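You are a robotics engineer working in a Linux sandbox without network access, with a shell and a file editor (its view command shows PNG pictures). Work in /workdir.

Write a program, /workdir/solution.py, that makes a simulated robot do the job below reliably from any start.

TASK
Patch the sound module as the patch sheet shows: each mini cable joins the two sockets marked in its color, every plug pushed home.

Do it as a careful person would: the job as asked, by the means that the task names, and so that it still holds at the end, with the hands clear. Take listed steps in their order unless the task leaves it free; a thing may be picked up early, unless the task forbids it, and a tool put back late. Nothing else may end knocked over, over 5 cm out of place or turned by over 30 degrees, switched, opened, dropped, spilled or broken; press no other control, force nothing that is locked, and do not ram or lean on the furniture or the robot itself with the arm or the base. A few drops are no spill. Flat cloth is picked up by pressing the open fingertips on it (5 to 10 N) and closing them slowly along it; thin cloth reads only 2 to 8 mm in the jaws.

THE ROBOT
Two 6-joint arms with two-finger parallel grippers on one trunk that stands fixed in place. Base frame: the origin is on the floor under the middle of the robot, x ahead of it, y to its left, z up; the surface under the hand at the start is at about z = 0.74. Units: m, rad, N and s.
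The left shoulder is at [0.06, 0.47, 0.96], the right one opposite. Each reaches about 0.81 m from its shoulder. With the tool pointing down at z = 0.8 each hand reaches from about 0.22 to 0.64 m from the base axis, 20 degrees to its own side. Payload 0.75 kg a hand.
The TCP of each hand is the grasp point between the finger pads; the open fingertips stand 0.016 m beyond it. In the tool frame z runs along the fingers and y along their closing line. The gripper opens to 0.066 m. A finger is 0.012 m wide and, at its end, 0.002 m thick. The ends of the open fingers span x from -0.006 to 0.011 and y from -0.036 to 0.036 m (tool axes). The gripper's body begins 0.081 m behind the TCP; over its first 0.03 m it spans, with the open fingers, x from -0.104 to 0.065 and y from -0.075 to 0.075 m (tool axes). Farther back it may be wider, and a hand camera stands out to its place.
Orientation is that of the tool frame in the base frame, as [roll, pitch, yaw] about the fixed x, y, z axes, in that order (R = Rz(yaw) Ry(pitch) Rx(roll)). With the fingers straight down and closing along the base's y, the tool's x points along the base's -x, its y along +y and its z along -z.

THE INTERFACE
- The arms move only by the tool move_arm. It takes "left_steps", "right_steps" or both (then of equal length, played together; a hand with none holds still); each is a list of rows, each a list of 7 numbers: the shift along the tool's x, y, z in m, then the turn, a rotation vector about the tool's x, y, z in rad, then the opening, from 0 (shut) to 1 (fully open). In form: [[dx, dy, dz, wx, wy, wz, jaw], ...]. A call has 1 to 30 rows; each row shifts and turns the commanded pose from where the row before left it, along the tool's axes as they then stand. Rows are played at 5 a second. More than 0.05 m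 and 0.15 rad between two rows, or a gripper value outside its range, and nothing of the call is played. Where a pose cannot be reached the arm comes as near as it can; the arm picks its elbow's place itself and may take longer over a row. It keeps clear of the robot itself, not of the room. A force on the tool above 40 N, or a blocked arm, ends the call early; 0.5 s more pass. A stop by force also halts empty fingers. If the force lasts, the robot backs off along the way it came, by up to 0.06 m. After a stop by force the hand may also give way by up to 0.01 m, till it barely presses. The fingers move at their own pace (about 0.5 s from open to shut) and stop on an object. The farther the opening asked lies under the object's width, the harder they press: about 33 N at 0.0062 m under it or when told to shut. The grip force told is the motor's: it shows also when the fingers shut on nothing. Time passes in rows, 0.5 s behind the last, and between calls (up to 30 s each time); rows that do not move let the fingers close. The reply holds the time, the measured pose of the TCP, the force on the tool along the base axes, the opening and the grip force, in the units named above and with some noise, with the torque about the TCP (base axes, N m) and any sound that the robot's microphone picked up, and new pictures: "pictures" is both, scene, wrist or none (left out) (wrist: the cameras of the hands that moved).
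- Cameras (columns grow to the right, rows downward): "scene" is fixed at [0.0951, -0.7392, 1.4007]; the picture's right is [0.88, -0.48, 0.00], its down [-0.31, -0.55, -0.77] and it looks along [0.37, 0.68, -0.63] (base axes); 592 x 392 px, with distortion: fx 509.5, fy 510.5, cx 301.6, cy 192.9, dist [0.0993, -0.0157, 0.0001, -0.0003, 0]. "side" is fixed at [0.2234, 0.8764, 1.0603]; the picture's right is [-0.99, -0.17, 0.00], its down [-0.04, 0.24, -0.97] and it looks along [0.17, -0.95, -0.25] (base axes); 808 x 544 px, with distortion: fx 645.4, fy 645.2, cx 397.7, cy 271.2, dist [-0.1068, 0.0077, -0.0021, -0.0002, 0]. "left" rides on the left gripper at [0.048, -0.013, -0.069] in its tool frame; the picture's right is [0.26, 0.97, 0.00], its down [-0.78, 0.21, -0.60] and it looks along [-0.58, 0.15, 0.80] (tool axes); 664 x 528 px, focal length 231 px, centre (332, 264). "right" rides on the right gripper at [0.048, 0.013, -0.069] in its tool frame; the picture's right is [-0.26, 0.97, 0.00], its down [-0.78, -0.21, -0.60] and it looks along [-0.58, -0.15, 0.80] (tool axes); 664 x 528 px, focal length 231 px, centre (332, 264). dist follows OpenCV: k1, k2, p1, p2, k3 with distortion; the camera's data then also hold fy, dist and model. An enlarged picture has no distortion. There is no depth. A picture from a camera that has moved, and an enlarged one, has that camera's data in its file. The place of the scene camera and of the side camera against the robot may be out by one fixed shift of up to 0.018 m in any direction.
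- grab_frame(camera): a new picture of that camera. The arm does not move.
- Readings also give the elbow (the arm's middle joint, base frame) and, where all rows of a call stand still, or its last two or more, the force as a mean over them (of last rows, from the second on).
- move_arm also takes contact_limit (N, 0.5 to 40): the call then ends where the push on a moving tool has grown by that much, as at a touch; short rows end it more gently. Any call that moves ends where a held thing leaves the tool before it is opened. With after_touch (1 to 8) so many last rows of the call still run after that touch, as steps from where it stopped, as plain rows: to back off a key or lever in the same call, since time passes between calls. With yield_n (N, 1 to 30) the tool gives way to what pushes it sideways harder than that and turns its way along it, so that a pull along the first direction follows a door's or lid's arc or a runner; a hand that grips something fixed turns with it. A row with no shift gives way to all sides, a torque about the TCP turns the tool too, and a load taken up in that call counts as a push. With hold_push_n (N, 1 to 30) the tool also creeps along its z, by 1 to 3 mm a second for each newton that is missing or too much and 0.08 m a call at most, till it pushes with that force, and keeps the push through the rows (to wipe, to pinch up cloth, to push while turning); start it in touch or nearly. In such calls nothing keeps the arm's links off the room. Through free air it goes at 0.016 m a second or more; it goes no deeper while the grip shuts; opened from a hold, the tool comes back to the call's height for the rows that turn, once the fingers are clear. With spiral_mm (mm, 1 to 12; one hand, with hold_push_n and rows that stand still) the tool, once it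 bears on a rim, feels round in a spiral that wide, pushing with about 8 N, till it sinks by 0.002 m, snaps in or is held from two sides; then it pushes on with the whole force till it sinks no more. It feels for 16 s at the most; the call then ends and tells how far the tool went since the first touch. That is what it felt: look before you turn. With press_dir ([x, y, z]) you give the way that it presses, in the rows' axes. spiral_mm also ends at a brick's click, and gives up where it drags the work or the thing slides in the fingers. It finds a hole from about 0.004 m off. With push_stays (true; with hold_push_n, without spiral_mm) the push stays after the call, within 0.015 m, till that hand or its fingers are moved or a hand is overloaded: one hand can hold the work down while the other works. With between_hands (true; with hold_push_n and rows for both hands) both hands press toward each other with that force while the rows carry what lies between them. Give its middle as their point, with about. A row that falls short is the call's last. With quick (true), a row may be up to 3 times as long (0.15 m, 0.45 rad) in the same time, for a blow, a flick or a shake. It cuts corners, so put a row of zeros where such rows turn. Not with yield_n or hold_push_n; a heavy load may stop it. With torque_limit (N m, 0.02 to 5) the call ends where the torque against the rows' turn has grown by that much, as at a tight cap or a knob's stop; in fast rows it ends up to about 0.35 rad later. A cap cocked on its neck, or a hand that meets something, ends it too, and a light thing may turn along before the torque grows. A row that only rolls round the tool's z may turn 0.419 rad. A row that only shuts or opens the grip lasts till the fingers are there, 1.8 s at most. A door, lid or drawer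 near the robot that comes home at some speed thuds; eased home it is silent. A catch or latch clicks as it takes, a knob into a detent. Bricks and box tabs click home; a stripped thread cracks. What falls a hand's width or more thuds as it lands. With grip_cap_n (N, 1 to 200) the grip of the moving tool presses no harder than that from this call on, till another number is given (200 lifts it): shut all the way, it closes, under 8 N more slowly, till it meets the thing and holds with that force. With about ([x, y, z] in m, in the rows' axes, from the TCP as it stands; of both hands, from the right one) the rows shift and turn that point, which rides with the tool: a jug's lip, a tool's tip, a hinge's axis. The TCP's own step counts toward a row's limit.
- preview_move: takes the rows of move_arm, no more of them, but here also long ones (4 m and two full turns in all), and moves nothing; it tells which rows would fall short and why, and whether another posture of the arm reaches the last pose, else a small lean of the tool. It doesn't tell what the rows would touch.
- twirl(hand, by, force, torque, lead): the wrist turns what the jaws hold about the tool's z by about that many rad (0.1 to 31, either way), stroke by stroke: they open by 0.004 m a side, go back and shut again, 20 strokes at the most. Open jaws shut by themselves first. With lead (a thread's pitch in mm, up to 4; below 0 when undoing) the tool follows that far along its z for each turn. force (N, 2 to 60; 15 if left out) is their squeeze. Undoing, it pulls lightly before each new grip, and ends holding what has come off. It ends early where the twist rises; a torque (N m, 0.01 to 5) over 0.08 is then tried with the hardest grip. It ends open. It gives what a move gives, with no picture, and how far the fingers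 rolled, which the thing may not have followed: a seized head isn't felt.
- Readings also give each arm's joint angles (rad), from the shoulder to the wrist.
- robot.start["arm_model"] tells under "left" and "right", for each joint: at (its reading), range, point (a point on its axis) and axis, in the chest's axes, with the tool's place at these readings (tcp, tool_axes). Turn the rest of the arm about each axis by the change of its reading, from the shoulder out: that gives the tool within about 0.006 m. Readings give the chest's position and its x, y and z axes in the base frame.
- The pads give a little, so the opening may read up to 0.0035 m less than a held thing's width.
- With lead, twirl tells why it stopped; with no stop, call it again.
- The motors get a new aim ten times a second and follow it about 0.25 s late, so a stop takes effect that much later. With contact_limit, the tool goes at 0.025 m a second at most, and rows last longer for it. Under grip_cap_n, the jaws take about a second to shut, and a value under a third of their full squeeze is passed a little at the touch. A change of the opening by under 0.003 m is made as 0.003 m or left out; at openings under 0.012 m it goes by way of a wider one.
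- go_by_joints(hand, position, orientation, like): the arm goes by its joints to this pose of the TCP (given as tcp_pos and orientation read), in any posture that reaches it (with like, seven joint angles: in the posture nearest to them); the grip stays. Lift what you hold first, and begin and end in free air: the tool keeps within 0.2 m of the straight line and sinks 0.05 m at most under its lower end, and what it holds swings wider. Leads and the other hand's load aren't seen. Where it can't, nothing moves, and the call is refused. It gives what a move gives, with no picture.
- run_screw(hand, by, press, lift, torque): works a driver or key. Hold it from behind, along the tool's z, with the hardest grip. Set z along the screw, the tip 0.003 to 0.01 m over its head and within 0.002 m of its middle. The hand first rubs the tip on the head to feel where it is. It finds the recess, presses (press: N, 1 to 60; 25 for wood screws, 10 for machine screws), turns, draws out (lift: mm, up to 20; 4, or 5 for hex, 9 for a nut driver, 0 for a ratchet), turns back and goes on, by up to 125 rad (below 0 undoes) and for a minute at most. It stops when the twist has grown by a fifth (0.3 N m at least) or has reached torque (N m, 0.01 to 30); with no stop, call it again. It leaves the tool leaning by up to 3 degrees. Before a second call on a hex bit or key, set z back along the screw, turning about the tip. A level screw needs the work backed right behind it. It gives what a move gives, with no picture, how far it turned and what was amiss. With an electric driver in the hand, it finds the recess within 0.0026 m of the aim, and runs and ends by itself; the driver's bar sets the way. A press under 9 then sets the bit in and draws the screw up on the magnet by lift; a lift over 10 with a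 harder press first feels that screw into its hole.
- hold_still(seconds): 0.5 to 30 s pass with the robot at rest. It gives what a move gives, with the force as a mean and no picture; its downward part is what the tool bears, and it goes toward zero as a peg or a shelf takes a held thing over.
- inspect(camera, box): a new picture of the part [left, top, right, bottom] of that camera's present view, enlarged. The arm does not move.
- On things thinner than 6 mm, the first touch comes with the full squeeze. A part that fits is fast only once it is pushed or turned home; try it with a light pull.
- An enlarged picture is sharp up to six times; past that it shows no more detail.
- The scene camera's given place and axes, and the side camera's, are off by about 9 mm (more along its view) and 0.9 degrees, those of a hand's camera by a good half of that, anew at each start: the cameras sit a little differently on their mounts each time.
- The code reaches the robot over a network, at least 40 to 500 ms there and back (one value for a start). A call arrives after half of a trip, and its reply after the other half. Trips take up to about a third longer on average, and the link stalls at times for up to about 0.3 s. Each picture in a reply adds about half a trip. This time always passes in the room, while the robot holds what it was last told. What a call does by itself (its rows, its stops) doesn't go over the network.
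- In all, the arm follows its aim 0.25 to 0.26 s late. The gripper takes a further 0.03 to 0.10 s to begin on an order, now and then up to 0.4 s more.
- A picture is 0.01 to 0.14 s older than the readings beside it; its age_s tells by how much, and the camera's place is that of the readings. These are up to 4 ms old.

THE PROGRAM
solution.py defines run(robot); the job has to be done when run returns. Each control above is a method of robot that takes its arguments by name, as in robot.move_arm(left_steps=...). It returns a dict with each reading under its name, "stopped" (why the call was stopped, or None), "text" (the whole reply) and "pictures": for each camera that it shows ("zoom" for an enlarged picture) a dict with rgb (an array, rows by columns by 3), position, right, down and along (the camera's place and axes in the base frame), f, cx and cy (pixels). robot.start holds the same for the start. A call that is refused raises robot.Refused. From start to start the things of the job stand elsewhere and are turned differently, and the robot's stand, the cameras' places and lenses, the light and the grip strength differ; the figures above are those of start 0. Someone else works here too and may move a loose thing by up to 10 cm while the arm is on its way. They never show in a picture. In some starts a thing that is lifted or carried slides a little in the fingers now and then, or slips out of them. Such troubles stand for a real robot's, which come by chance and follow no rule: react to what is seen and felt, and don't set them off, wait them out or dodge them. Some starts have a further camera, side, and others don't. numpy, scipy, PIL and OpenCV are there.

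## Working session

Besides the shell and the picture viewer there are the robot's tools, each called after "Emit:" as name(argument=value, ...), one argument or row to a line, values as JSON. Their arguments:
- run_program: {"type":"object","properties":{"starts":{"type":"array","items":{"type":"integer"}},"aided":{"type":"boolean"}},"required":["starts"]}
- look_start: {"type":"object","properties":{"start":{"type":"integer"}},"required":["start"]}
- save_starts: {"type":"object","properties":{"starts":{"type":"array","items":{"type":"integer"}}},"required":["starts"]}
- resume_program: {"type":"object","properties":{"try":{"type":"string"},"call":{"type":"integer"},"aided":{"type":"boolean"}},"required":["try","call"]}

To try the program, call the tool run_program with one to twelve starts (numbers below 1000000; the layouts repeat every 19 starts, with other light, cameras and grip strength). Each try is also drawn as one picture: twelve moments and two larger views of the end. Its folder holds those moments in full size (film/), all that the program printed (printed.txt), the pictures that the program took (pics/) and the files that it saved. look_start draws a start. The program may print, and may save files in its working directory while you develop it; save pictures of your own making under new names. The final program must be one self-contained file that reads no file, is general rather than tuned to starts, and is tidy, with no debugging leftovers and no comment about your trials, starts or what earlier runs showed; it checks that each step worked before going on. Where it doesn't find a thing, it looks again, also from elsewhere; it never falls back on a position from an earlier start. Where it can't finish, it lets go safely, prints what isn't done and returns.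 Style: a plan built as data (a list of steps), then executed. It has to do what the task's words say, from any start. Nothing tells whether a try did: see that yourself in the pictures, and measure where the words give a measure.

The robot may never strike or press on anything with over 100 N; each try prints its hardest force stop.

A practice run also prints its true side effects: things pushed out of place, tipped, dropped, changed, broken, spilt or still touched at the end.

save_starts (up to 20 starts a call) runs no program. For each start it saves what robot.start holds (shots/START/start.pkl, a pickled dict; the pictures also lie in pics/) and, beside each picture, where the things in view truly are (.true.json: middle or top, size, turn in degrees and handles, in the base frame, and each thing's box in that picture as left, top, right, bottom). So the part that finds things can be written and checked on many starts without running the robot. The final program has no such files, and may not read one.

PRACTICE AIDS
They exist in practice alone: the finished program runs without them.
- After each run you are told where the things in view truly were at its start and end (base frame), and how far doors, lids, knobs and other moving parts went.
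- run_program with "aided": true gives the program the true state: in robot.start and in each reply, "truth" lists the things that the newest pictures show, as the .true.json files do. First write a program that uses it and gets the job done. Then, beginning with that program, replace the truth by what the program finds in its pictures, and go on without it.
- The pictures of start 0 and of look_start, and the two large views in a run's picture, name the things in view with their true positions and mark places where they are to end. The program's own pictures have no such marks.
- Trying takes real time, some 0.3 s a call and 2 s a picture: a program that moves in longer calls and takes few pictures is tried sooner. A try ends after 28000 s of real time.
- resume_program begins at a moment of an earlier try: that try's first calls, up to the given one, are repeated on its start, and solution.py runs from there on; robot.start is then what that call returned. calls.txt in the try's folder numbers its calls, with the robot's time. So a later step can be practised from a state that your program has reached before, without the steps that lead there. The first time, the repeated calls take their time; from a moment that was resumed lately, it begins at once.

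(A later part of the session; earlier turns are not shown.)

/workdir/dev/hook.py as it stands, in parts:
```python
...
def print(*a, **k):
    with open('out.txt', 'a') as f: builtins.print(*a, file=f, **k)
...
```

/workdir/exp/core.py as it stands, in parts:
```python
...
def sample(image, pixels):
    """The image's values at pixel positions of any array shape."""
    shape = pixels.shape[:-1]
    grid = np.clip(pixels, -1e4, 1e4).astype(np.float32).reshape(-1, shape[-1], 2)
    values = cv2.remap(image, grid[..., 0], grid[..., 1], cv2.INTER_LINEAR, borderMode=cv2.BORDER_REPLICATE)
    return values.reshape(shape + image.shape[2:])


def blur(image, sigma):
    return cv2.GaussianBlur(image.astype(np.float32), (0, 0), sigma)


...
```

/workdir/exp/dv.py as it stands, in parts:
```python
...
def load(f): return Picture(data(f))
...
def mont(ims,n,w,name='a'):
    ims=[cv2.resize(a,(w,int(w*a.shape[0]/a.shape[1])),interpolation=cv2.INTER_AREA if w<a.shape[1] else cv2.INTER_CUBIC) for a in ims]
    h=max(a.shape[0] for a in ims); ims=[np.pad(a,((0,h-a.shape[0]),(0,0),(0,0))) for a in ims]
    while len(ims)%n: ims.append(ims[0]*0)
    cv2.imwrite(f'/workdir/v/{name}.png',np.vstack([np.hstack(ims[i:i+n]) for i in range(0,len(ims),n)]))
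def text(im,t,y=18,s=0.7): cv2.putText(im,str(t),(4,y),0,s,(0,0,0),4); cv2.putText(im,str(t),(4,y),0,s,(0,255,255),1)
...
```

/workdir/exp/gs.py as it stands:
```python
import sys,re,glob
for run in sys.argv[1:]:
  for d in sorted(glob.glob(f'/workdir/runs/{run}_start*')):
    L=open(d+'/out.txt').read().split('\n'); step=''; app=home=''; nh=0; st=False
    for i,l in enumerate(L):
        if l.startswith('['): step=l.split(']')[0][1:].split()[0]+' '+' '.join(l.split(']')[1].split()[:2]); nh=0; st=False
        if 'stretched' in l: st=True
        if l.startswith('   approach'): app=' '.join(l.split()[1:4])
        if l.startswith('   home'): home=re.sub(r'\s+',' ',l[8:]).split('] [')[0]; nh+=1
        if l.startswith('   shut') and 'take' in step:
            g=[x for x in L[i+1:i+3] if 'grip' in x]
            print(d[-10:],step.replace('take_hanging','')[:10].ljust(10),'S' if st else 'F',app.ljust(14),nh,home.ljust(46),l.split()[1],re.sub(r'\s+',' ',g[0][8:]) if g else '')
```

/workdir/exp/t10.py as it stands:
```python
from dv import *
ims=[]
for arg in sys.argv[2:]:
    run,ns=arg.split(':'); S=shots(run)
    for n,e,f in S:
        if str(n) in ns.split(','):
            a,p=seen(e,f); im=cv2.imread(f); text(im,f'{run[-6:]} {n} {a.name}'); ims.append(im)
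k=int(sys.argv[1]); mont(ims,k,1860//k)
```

```bash
cd /workdir && for r in 025 026; do for s in 0 1 2 3; do grep -h -B1 -A1 "   touch" runs/${r}_start$s/out.txt | grep -v '^--' | cut -c1-110 | paste - - - | sed 's/  */ /g'; done; echo; done | cut -c1-170; grep -h "   pick" runs/025_start*/out.txt | cut -c1-120; python3 exp/gs.py 026
```

```text
 home [1.1 0.2 2.6] 0.0 [-0.98 0.13 0.18] [-6.1 3.4 2.1]	 touch 2.8 0.7564 [-11.5 6. 11.3]	 shut 0.0095 [ 6.2 -2.8 -2.5]
 home [ 0.3 0.1 -0.2] 0.0 [-0.96 -0.27 -0.01] [-5. 0.2 1.9]	 touch 4.1 0.756 [-10.8 0.7 12.6]	 shut 0.0094 [ 0.6 -0.5 -2.8]
 home [ 1.9 0.3 -1. ] 0.0 [-0.95 -0.32 0.07] [-5.3 -1.6 4.1]	 touch 0.2 0.7601 [-11.3 -6.7 23. ]	 shut 0.0094 [ 4.1 1.9 -2.9]
 home [-2.7 -0.3 0.8] 0.0 [-1. 0.03 -0.03] [-6.9 7.3 9.7]	 touch 0.0 0.7483 [-11.3 17.9 19.9]	 shut 0.0092 [ 4.7 -4.7 -3. ]
 home [-0.5 0.3 1. ] 0.0 [-0.99 -0.11 0. ] [-3.5 1.9 1.6]	 touch 4.9 0.7495 [-2.5 3.3 12.2]	 shut 0.0099 [ 4.8 -2. -2.5]
 home [-1.9 -1.7 1.3] 0.0 [-0.87 0.49 0.01] [-6.2 -1.7 7.8]	 touch 0.3 0.758 [-13.9 -5.4 23.1]	 shut 0.0095 [ 4.5 0. -3.7]
 home [1. 1.2 2.7] 0.0 [-0.99 0.16 -0.04] [-2.1 2.3 5.5]	 touch 0.2 0.7481 [-7.5 11.9 21.8]	 shut 0.0095 [ 2. -3.1 -2.5]
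 home [-2.2 2. -0.2] 0.0 [-0.99 0.16 0.02] [-8.5 4.1 10.5]	 touch 0.2 0.7559 [-10.2 6.9 26.7]	 shut 0.0095 [ 2.5 -1.4 -2.8]
 home [ 1.6 -0.4 2. ] 0.0 [-0.88 0.47 0.1 ] [-7.2 4. 5.2]	 touch 0.5 0.7558 [-19.5 13. 19.7]	 shut 0.0093 [ 5.9 -2.1 -3. ]
 home [-2.1 -0.9 -0.3] 0.0 [-0.97 0.22 0.05] [-4.2 0.7 2.8]	 touch 4.0 0.7557 [-8.1 2.8 10.6]	 shut 0.0093 [ 4.8 -0.1 -4.1]

   pick [1.91, inf, 0.52, inf] left [0.473 0.232 0.742] 90.0 0.027
   pick [4.6, 8.69, 0.68, 5.72] left [0.333 0.117 0.734] 90.0 0.027
   pick [0.37, inf, 0.39, inf] left [0.298 0.301 0.741] 90.0 0.027
   pick [1.15, inf, 0.37, inf] left [0.288 0.28  0.742] 90.0 0.027
   pick [0.35, inf, 0.35, inf] left [0.327 0.449 0.745] 90.0 0.027
   pick [0.79, inf, 3.54, inf] left [0.474 0.265 0.735] 90.0 0.027
   pick [0.36, inf, 0.36, inf] left [0.339 0.412 0.743] 90.0 0.027
026_start0 23  right  F 10 -20 0.034   5 [ 1. -1.3 -1.4] 3.2 [ 0.15 -0.16 -0.98         0.0097 0.82 [ 0.3 -0.2 -31.3] [50.6 -4.2]
026_start0 39  left   S 30 -20 0.031   3 [ 0.9 2.3 -1.7] 6.9 [ 0.26 -0.08 -0.96         0.0094 0.82 [ -1.7 0.1 -32.1] [49.1 -9.8]
026_start0 197  right F 50 -10 0.074   3 [ 1.5 -1.2 0.5] 0.9 [ 0.02 -0.01 -1.           0.0085 0.79 [ 0.6 0.1 -21.3] [74.7 -4.4]
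026_start0 209  right S 70 30 0.052    5 [ 0.5 0.3 -2. ] 5.8 [ 0.06 -0.08 -0.99         0.0086 0.42 [ 1.8 6.5 -32.6] [10.3 0.1]
026_start0 227  left  S 0 20 0.035     3 [1. 1.7 2.2] 0.2 [-0.04 0.3 -0.95              0.0095 0.91 [ -1.2 2.4 -35.4] [47.7 9.2]
026_start0 294  left  F -10 10 0.044   3 [ 1.9 0.7 -2.1] 4.9 [-0.07 -0.05 -1.           0.0092 0.94 [ -1.4 2.4 -32.2] [54.7 8.4]
026_start0 306  right S 10 -20 0.035   3 [ 1.8 0.2 -1.4] 2.0 [ 0.09 -0.22 -0.97         0.0072 0.91 [ 2.5 4.8 -35.3] [56.1 -1.1]
026_start1 23  right  F 0 -10 0.04     5 [-1.3 0.6 3.5] 0.8 [-0.07 0.07 -0.99           0.0095 0.89 [ 0.7 -0.2 -39.1] [42.4 -0.2]
026_start1 40  left   S -10 20 0.034   3 [-0. -0.1 -2.1] 3.9 [ 0.45 0.1 -0.89           0.0078 0 [ 0. 0.4 -28.7] [89.9 88.3]
026_start1 63  left   S -20 20 0.035   5 [0.4 0.9 1.5] 2.2 [ 0.13 0.07 -0.99            0.0095 0.97 [ -0.9 2.4 -36.9] [44.3 10.3]
026_start1 159  right F -30 -10 0.039  3 [-0.7 1.2 -0.6] 3.9 [-0.14 0.07 -0.99          0.0092 0.69 [ 0.5 0.3 -32.5] [48.9 0.5]
026_start1 180  left  S 0 -30 0.049    5 [ 1.5 -0.6 -3.4] 0.9 [ 0.35 0.07 -0.93         0.0095 0.78 [ -1.4 1. -29.9] [ 49.3 -10.1]
026_start1 242  left  F -20 10 0.038   3 [ 1.3 1.6 -1.5] 0.8 [ 0.13 0.03 -0.99          0.0095 1.0 [ -1.2 2.9 -31. ] [46.5 8.3]
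026_start1 255  right S 10 -20 0.036   3 [ 0.2 -0. -2.5] 1.4 [ 0.03 -0.2 -0.98          0.0095 0.97 [ 0.4 -0.1 -30.5] [49.5 -5.3]
026_start1 326  right F 0 -10 0.043    5 [-1.6 -4.2 2.3] 4.6 [-0.08 0.05 -1.            0.0095 0.84 [ 0.4 -1.2 -37.2] [45.3 -0.4]
026_start1 343  left  S -10 20 0.036   4 [-0.5 3. 2.9] 3.5 [ 0.38 -0.15 -0.91           0.0099 0 [ 0.5 -2.3 -23.1] [63.9 11. ]
026_start2 23  right  F -10 -10 0.041  5 [ 0.8 1.9 -0.7] 3.8 [ 0. 0.1 -1.               0.0091 0.8 [ 1.3 1.4 -33.7] [43.5 -2.1]
026_start2 40  left   S -10 20 0.035   3 [ 1.3 -0.2 -1.3] 4.4 [ 0.24 0.01 -0.97         0.0072 0.9 [ -2. 3.8 -35.9] [54.4 2. ]
026_start3 27  right  F 0 -20 0.04     3 [ 0.6 -0.4 1. ] 1.3 [ 0.09 -0.07 -0.99         0.0086 0.97 [ 1. 0.9 -38.5] [48.7 -7.3]
026_start3 43  left   S -20 20 0.033   4 [-0.2 -0. 0.4] 3.8 [-0.23 -0.14 -0.96          0.0096 0.97 [ -0.3 0.3 -33.9] [43. 5.9]
026_start3 101  right F 0 -20 0.05     3 [ 1. 1.8 -1.3] 5.2 [-0.08 -0. -1.              0.0078 0.71 [ 2.1 2.8 -34.1] [46.2 0.9]
026_start3 113  left  S 0 20 0.034     3 [ 1.7 2.2 -1.1] 4.1 [ 0.33 0.29 -0.9           0.008 0.94 [ -1.7 3.1 -39.4] [61.2 5.5]
026_start3 135  left  S -50 -30 0.05   3 [-0.3 0.5 -0.5] 0.0 [ 0.17 0.29 -0.94          0.0097 0.86 [ -0.8 -0.1 -31.8] [49.6 -6.8]
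```

```bash
cd /workdir && for s in 0 1 2 3; do echo s$s; awk '/^\[/{step=$4} /^   grip/{print step, $2}' runs/026_start$s/out.txt | sort | awk '{a[$1]=a[$1]" "$2} END{for(k in a) print k, a[k]}'; done | cut -c1-400; sed -n '/enter (.right., (1, 2)/,/push_home/p' runs/026_start1/out.txt | cut -c1-120
```

```text
s0
push_home  0.87 0.91 0.94 0.98 1.0
enter  0.76 0.83 0.83 0.84 0.87 0.87 0.87 0.88 0.88 0.9 0.9 0.93 0.93 0.93 0.94 0.94 0.95 0.97 0.97 0.97 0.97 0.97 0.97 0.97 1.0 1.0 1.0 1.0 1.0 1.0 1.0 1.0 1.0 1.0 1.0 1.0
pick  0.7 0.72 0.87
take_hanging  0.42 0.79 0.82 0.82 0.91 0.91 0.94
recover  0.85 0.93 0.93 0.93 0.93 0.93 0.93 0.97 0.97 0.97
s1
push_home  0.88 0.89 0.94 0.97 0.97 0.97 0.97 0.97 1.0
enter  0.76 0.78 0.82 0.82 0.88 0.89 0.89 0.89 0.89 0.89 0.89 0.9 0.9 0.9 0.92 0.92 0.92 0.92 0.92 0.92 0.92 0.92 0.93 0.94 0.94 0.94 0.95 0.95 0.95 0.95 0.95 0.95 0.95 0.95 0.97 0.97 0.97 0.97 0.97 0.97 0.97 0.97 0.97 0.97 0.97 0.97 0.97 0.97 0.97 0.97 0.97 0.97 0.97 0.97 0.97 1.0 1.0 1.0 1.0 1.0 1.0 1.0 1.0 1.0 1.0 1.0 1.0 1.0 1.0
pick  0.88 0.91 0.93 0.97
take_hanging  0 0 0.69 0.78 0.84 0.89 0.97 0.97 1.0
recover  0.79 0.83 0.84 0.87 0.87 0.97
s2
enter  0.83 0.86 0.87 0.9 0.9 0.9 0.9 0.9 0.9 0.9 0.9 0.9 0.9 0.93 0.93 0.93 0.93 0.93 0.93 0.94 0.97 0.97 0.97 0.97 0.97 0.97 0.97 0.97 0.97 0.97 0.97 0.97 0.97 0.97 0.97 0.97 1.0 1.0 1.0 1.0 1.0 1.0 1.0 1.0
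pick  0.89
take_hanging  0.8 0.9
recover  0.68 0.86
s3
push_home  0.95 0.96 0.97 1.0 1.0
enter  0.88 0.91 0.91 0.92 0.92 0.94 0.94 0.94 0.97 0.97 0.97 0.97 0.97 0.97 0.97 0.97 0.97 0.97 0.97 0.97 0.97 1.0 1.0 1.0 1.0 1.0 1.0 1.0 1.0 1.0 1.0 1.0
draw_out  0.9
pick  0.72 0.77
take_hanging  0.71 0.86 0.94 0.97 0.97
recover  0.73 0.74 0.91
[93 t=118 cpu=7] enter ('right', (1, 2), 48)
   panel [  0.7   0.5 -10.6] 322 0.88
   grip 0.92 [  0.9   0.4 -39.5] [38.4 -1. ]
   pin [ 2.  -0.2 30.4] [ 0.9 -0.3] 134 0.81 [-3.3 -3.8  1.6]
   grip 0.82 [  0.7  -1.1 -39.8] [41.1 -0.2]
   pin [-1.9 -0.4  6.1] [1.1 0.2] 143 0.81 [0.  0.2 1.8]
    try [-0.5 -0.   0. ]
      aim [2.6 2.1] 6.1 [  0.   17.3  -0.  -43.6  -7.   24.9]
   grip 0.9 [  1.    0.9 -39.6] [36.4 -1.2]
   pin [1.7 2.1 6.9] [3.3 0.3] 131 0.79 [-2.4 -3.6  1.8]
      aim [-0.9 -0.3] 6.1 [ 0.  12.2  0.  12.4  0.  -9.2]
   grip 0.92 [  0.8  -0.5 -39.2] [41.7 -0.1]
   pin [0.8 1.4 5.9] [2.6 0.3] 133 0.8 [-0.7 -1.6  0.6]
      aim [-0.1  0.3] 5.8 [ 0.  11.6  0.   0.3 -1.4 -1.8]
      peck [-3.1 18.8 -6.1 -0.1  1.2 -7.5] [ 3.1 27.7  6.1  2.3 -1.8  5.3]
   grip 0.97 [  0.5  -1.2 -39.1] [45.6 -0.9]
   pin [ 1.5 -1.2 -1.7] [ 2.3 -0.9] 120 0.72 [-2.6 -2.5  6.3]
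      eased
   grip 0.92 [  0.3  -1.7 -39. ] [48.7 -1.5]
   pin [ 2.1 -0.8 -1.4] [ 0.9 -1.3] 123 0.75 [ 0.7 -2.1  9.8]
    try [-0.5 -0.   0. ]
      aim [-2.9  0.4] -3.7 [  0.   -7.3   0.   35.6  -5.9 -33.1]
   grip 0.89 [  0.5  -0.7 -39.8] [43.  -2.4]
   pin [ 5.   3.9 12.1] [ 0.5 -0. ] 124 0.79 [-0.5 -0.2 -3. ]
      aim [-3.2 -0.7] 9.3 [  0.   18.5   0.   45.2  -1.1 -35.7]
   grip 0.89 [  0.2  -1.8 -39.1] [48.5 -1.5]
   pin [-0.   3.1 11.2] [-3.  -0.7] 129 0.79 [-0.1  0.3 -3.1]
      aim [ 1.7 -0.1] 11.2 [  0.   24.9  -0.  -22.1   2.5  20. ]
   grip 0.89 [  0.3  -1.3 -39.4] [46.3 -1.9]
   pin [ 3.6  3.3 14.1] [-2.8 -0.5] 129 0.81 [ 2.3  2.4 -2.3]
      aim [-1.4  0.4] 13.1 [  0.   25.9   0.   15.9  -3.6 -15.7]
   grip 0.95 [  0.4  -1.1 -38. ] [52.4 -0.9]
   pin [ 1.   2.8 13.5] [-5.  -1.3] 128 0.79 [ 0.4  1.4 -2.7]
      aim [1.2 0.8] 13.5 [  0.   29.    0.  -19.1  -2.3  13.3]
   grip 0.92 [  0.2  -1.8 -39.4] [47.3 -1.8]
   pin [ 2.1  4.2 13.8] [-3.6 -1.1] 131 0.81 [-0.4  0.5 -2.4]
      aim [ 0.1 -0.6] 13.8 [ 0.  27.3  0.   1.8  2.8  1.1]
      peck [ -1.9  32.8  -1.2 -16.2  -3.2   4.3] [ 1.9 29.3  1.2 12.2 -0.3 -0.3]
   grip 1.0 [  0.3  -1.5 -38.6] [51.1 -1.5]
   pin [ 0.2  0.1 -1.5] [-5.3 -2.7] 130 0.79 [-3.3 -3.8  8.2]
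      eased
   grip 0.97 [  0.2  -1.4 -38.6] [52.2 -2.3]
   pin [ 0.3  0.  -1.1] [-7.6 -3.5] 128 0.8 [-0.1 -1.6 11.7]
   grip 0.95 [  0.2  -1.5 -38.2] [55.9 -1.6]
   pin [ 0.3  3.4 31.5] [-0.7  0.6] 124 0.79 [ 2.   4.4 -2.4]
   grip 1.0 [  0.2  -1.9 -39.5] [56.1  0.3]
   pin [-1.8  1.1  7.7] [-0.4 -0.3] 140 0.83 [ 0.3 -0.3  1.1]
    try [-1.8 -0.1  0. ]
      aim [1.6 1. ] 7.7 [  0.   19.8   0.  -27.1   3.6  18.2]
   grip 1.0 [  0.2  -2.  -39.6] [56.   0.3]
   pin [-1.5  1.7  8.8] [-1.7 -0.4] 140 0.85 [-1.6 -1.2  1. ]
      aim [1.4 0.7] 8.8 [  0.   21.6   0.  -23.    4.5  16.1]
   grip 1.0 [  0.   -2.8 -39.4] [60.3  1.8]
   pin [ 1.1  4.2 11.5] [-2.9  0.6] 134 0.83 [ 0.8 -1.   2.2]
      aim [-0.7 -1.1] 10.4 [  0.   20.8  -0.   17.4  -0.6 -10.7]
   grip 0.97 [  0.4  -1.3 -39.9] [52.9 -0.5]
   pin [ 1.3  2.2 10.2] [-2.8  0.3] 132 0.81 [-0.2  0.4  1.2]
      aim [-1.1  0.6] 9.0 [ 0.  18.2 -0.   6.9 -7.  -7.4]
   grip 1.0 [  0.1  -2.7 -39. ] [62.   2.3]
   pin [-1.4  0.5  6.9] [-3.9 -0. ] 137 0.83 [-1.4 -2.5  1.5]
      aim [0.9 1.4] 6.9 [  0.   16.9   0.  -23.2   0.4  14.3]
   grip 0.89 [  0.   -2.7 -39.4] [59.5  1.5]
   pin [-0.8  2.4  8.5] [-6.4  0.2] 135 0.83 [-1.4 -1.5  1.5]
      aim [ 0.7 -0.1] 8.5 [ 0.  18.6  0.  -6.6  3.3  5.5]
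      peck [ -1.6  28.4   0.1 -25.5   4.   19.7] [  1.6  23.   -0.1  22.8  -1.5 -17.7]
   grip 1.0 [  0.5  -1.2 -39.4] [53.5  0.3]
   pin [-1.5 -0.4 -4. ] [-6.5 -0.8] 144 0.83 [-0.4 -0.8  4.8]
[136 t=150 cpu=10] push_home ('left', (1, 1), 48)
```

```bash
cd /workdir && cat exp/t21.py; grep -h "   panel" runs/02[56]_start*/out.txt | awk '{print $(NF-1), $NF}' | tr '\n' ';'
```

```text
from dv import *
import re
rng=np.random.default_rng(0); tot=collections.Counter(); T=[]
for d in sorted(glob.glob('/workdir/runs/02[56]_start*')):
    run=d.split('/')[-1]; L=log(run)
    ns={int(m)+1 for m in re.findall(r'\[(\d+) t=\d+ cpu=\d+\] enter',open(d+'/out.txt').read())}
    for n,e,f in shots(run):
        if n not in ns: continue
        a,p=seen(e,f); W=e['world']; g=inverse(p.pose)@W['panel']
        marks=[(PANEL.dot(s)+0.014*Z,c) for s,c in W['entered'].items() if s in W['seated']]
        s=PANEL.find(p,g,0.05,marks); b=PANEL.last
        nxt=L[min(k for k in L if k>n)]['panel_seen'].get(a.name)
        off=lambda s:((p.pose@s-W['panel'])[:3,3]*1e3).round()
        ref=s if s is not None else b[0]
        res=''
        for k in range(8):
            P=frame(rotation(rng.normal(size=3)*1.7*DEG),rng.normal(size=3)*0.005)
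            g2=P@g
            if k>=6: g2=g@frame(about(Z,rng.normal()*5*DEG),[*rng.uniform(-.07,.07,2),0])
            t=time.process_time(); s2=PANEL.find(p,g2,0.05 if k<6 else 0.15,marks); T.append(time.process_time()-t)
            r='-' if s2 is None else '.' if length((s2-ref)[:3,3])<0.01 else 'X'
            res+=r; tot[r]+=1
        print(run,n,a.name,len(marks),s is not None,b[1],round(b[2],2),off(ref),res)
print(tot,np.mean(T))
343 0.88;242 0.92;330 0.87;328 0.9;264 0.86;224 0.89;230 0.84;214 0.51;244 0.89;280 0.82;324 0.87;286 0.9;214 0.83;250 0.77;285 0.85;286 0.69;307 0.87;314 0.82;264 0.79;277 0.79;322 0.88;346 0.83;328 0.82;296 0.85;275 0.75;162 0.48;322 0.73;273 0.71;287 0.79;268 0.8;289 0.84;311 0.81;278 0.89;220 0.58;283 0.7;355 0.86;253 0.61;
```

```bash
cd /workdir/exp && python3 t10.py 3 026_start1:83,94,200,211,278,293 && ls ../runs/026_start1/film | head -30
```

```text
00_0s.png
01_25s.png
02_51s.png
03_77s.png
04_100s.png
05_130s.png
06_153s.png
07_197s.png
08_246s.png
09_309s.png
10_389s.png
11_482s.png
```

View /workdir/v/a.png

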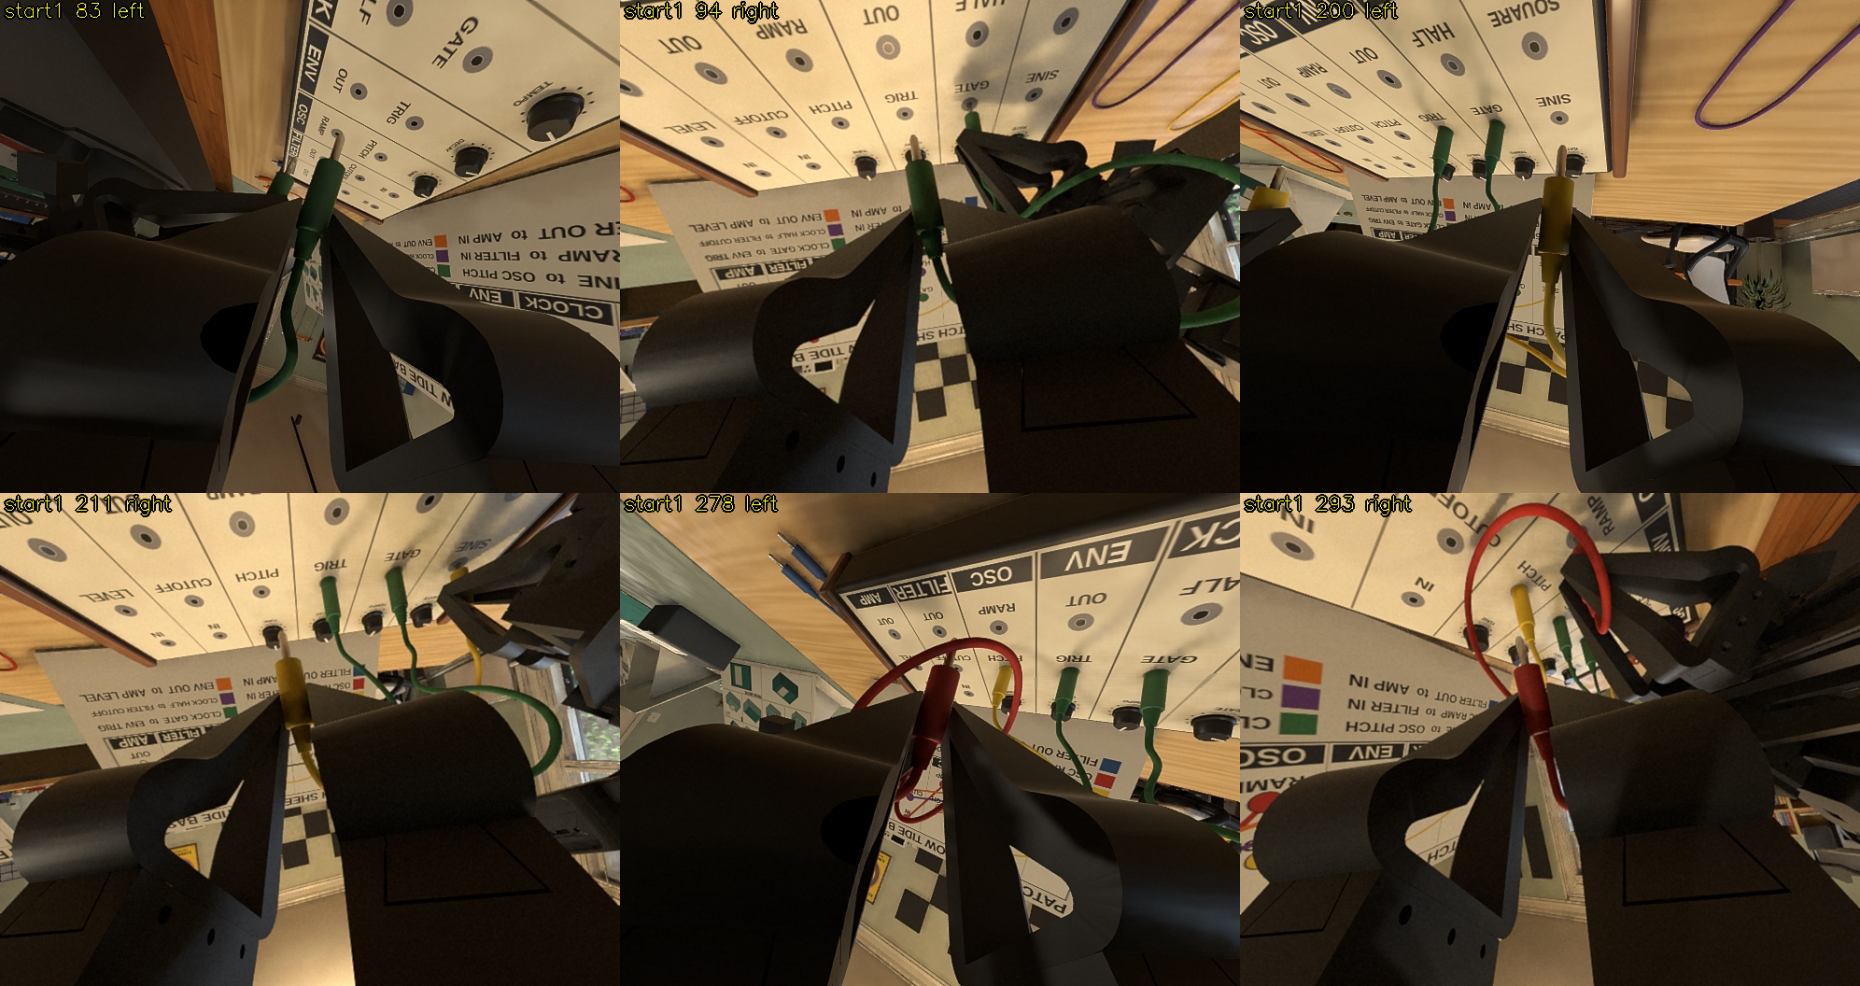

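```bash
cd /workdir && python3 - <<'E'
import sys; sys.path.insert(0,'exp')
from dv import *
ims=[]
for f in ['026_start1/film/06_153s.png','026_start1/film/08_246s.png','026_start1/film/09_309s.png','026_start1/film/11_482s.png']:
    im=cv2.imread('runs/'+f); print(im.shape); text(im,f); ims.append(im)
mont(ims,2,930)
E
```

```text
(400, 640, 3)
(400, 640, 3)
(400, 640, 3)
(400, 640, 3)
```

View /workdir/v/a.png

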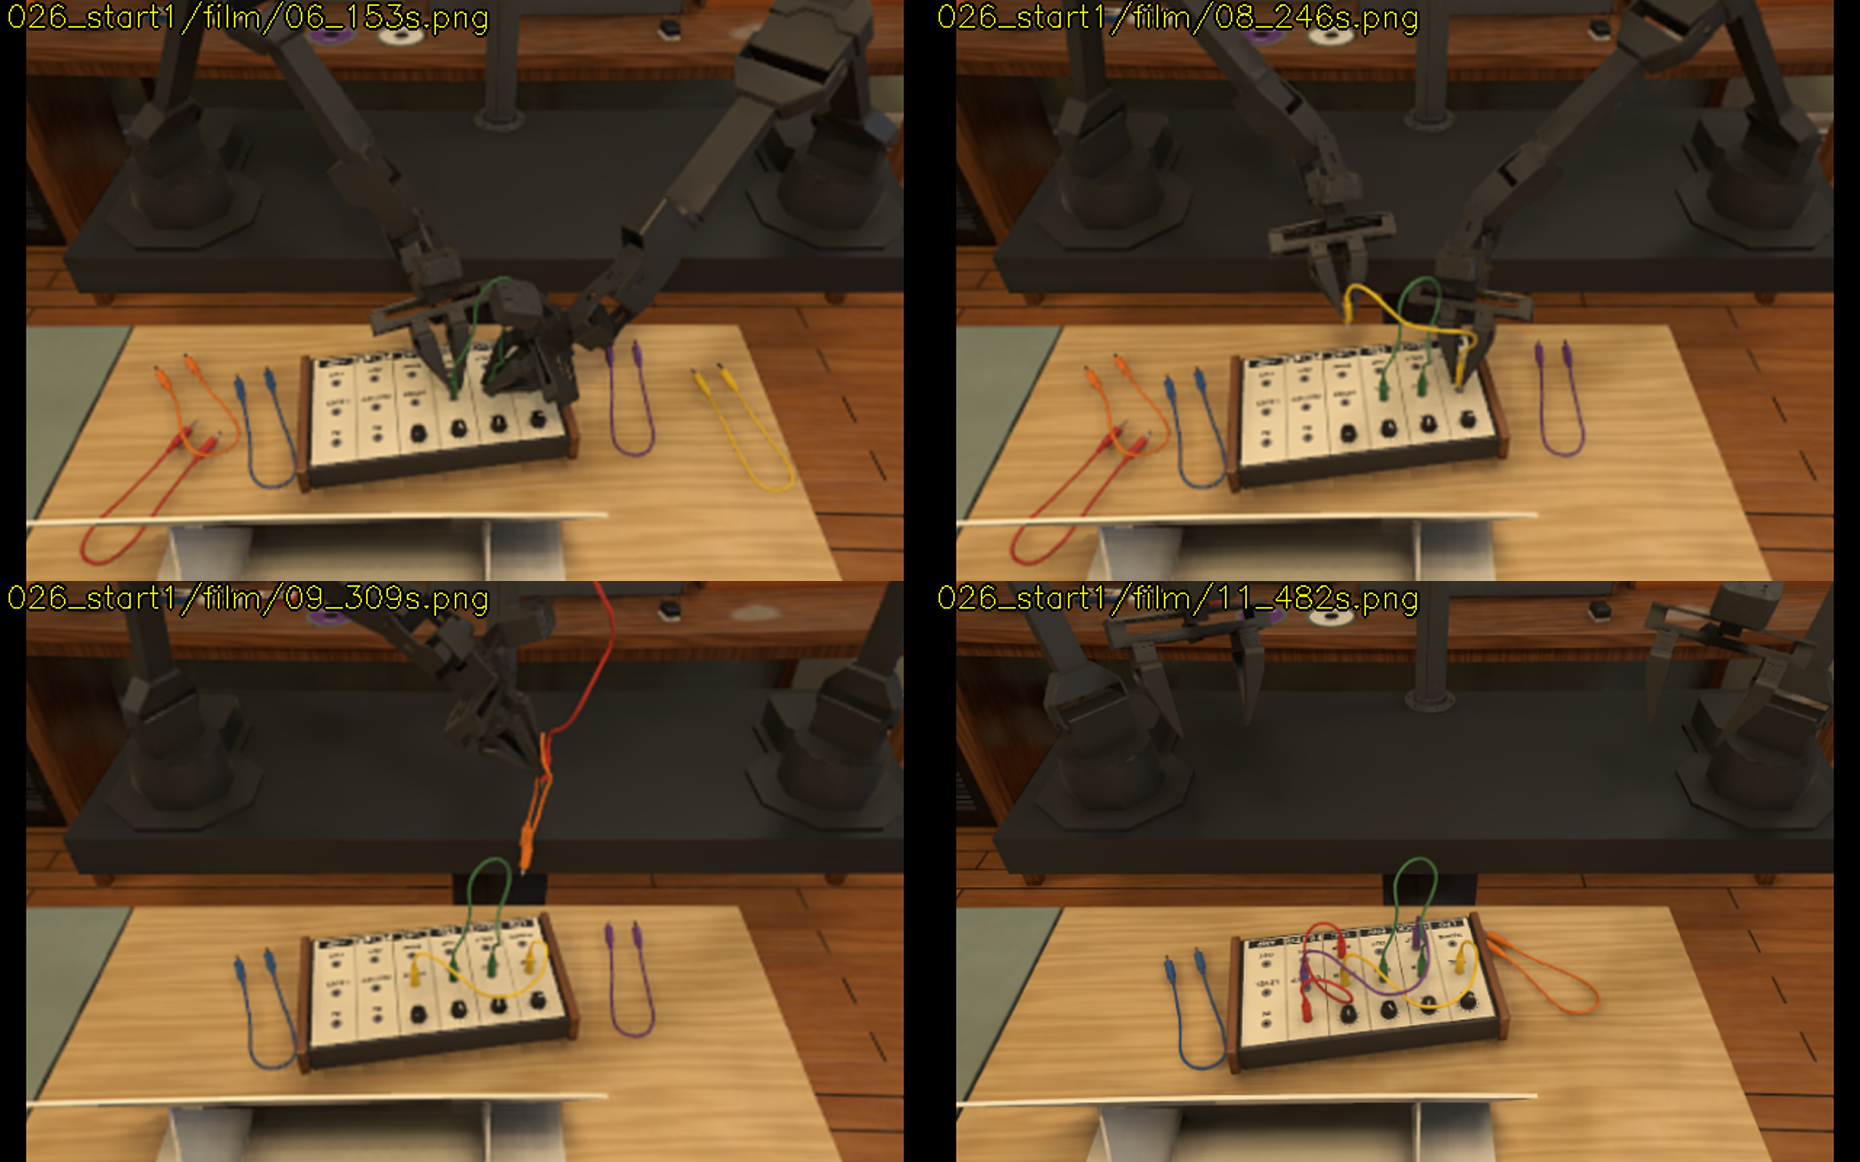

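```bash
cd /workdir && ls shots/0 shots/0/pics && cat > exp/t22.py <<'E'
from dv import *
LAY=pickle.load(open('/workdir/exp/lay.pkl','rb'))
ims=[]
for n in range(19):
    s=pickle.load(open(f'/workdir/shots/{n}/start.pkl','rb')); out=[]
    P=LAY[n]['panel']; c=P[:3,3]
    x,y=np.meshgrid(np.arange(.2,-.2,-.0016)+c[0],np.arange(.52,-.52,-.0016)+c[1],indexing='ij')
    pts=np.stack([x,y,0*x+.745],-1); acc=np.zeros(x.shape+(3,),np.uint8)
    for cam in ['scene','right','left']:
        d=s['pictures'][cam]; R=np.array([d['right'],d['down'],d['along']]); q=(pts-d['position'])@R.T
        u=q[...,:2]/q[...,2:]
        if 'dist' in d and d['dist'] is not None:
            k=d['dist']; r2=(u**2).sum(-1,keepdims=True); u=u*(1+k[0]*r2+k[1]*r2**2)
        px=u*d['f']+(d['cx'],d['cy']); ok=(q[...,2]>0)&(px>0).all(-1)&(px<d['rgb'].shape[1::-1]).all(-1)
        im=sample(d['rgb'],px)
        if cam=='scene': acc[ok]=im[ok]
        else:
            ok&=((y-c[1])*(1 if cam=='left' else -1)>0)&(blur(im.max(-1),4)>70); acc[ok]=im[ok]
    im=acc[...,::-1].copy(); text(im,n); ims.append(im)
mont(ims,3,650)
E
cd exp && python3 t22.py
```

```text
shots/0:
pics
start.pkl

shots/0/pics:
000_left.json
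000_left.png
000_left.true.json
000_right.json
000_right.png
000_right.true.json
000_scene.json
000_scene.png
000_scene.true.json
000_side.json
000_side.png
000_side.true.json
```

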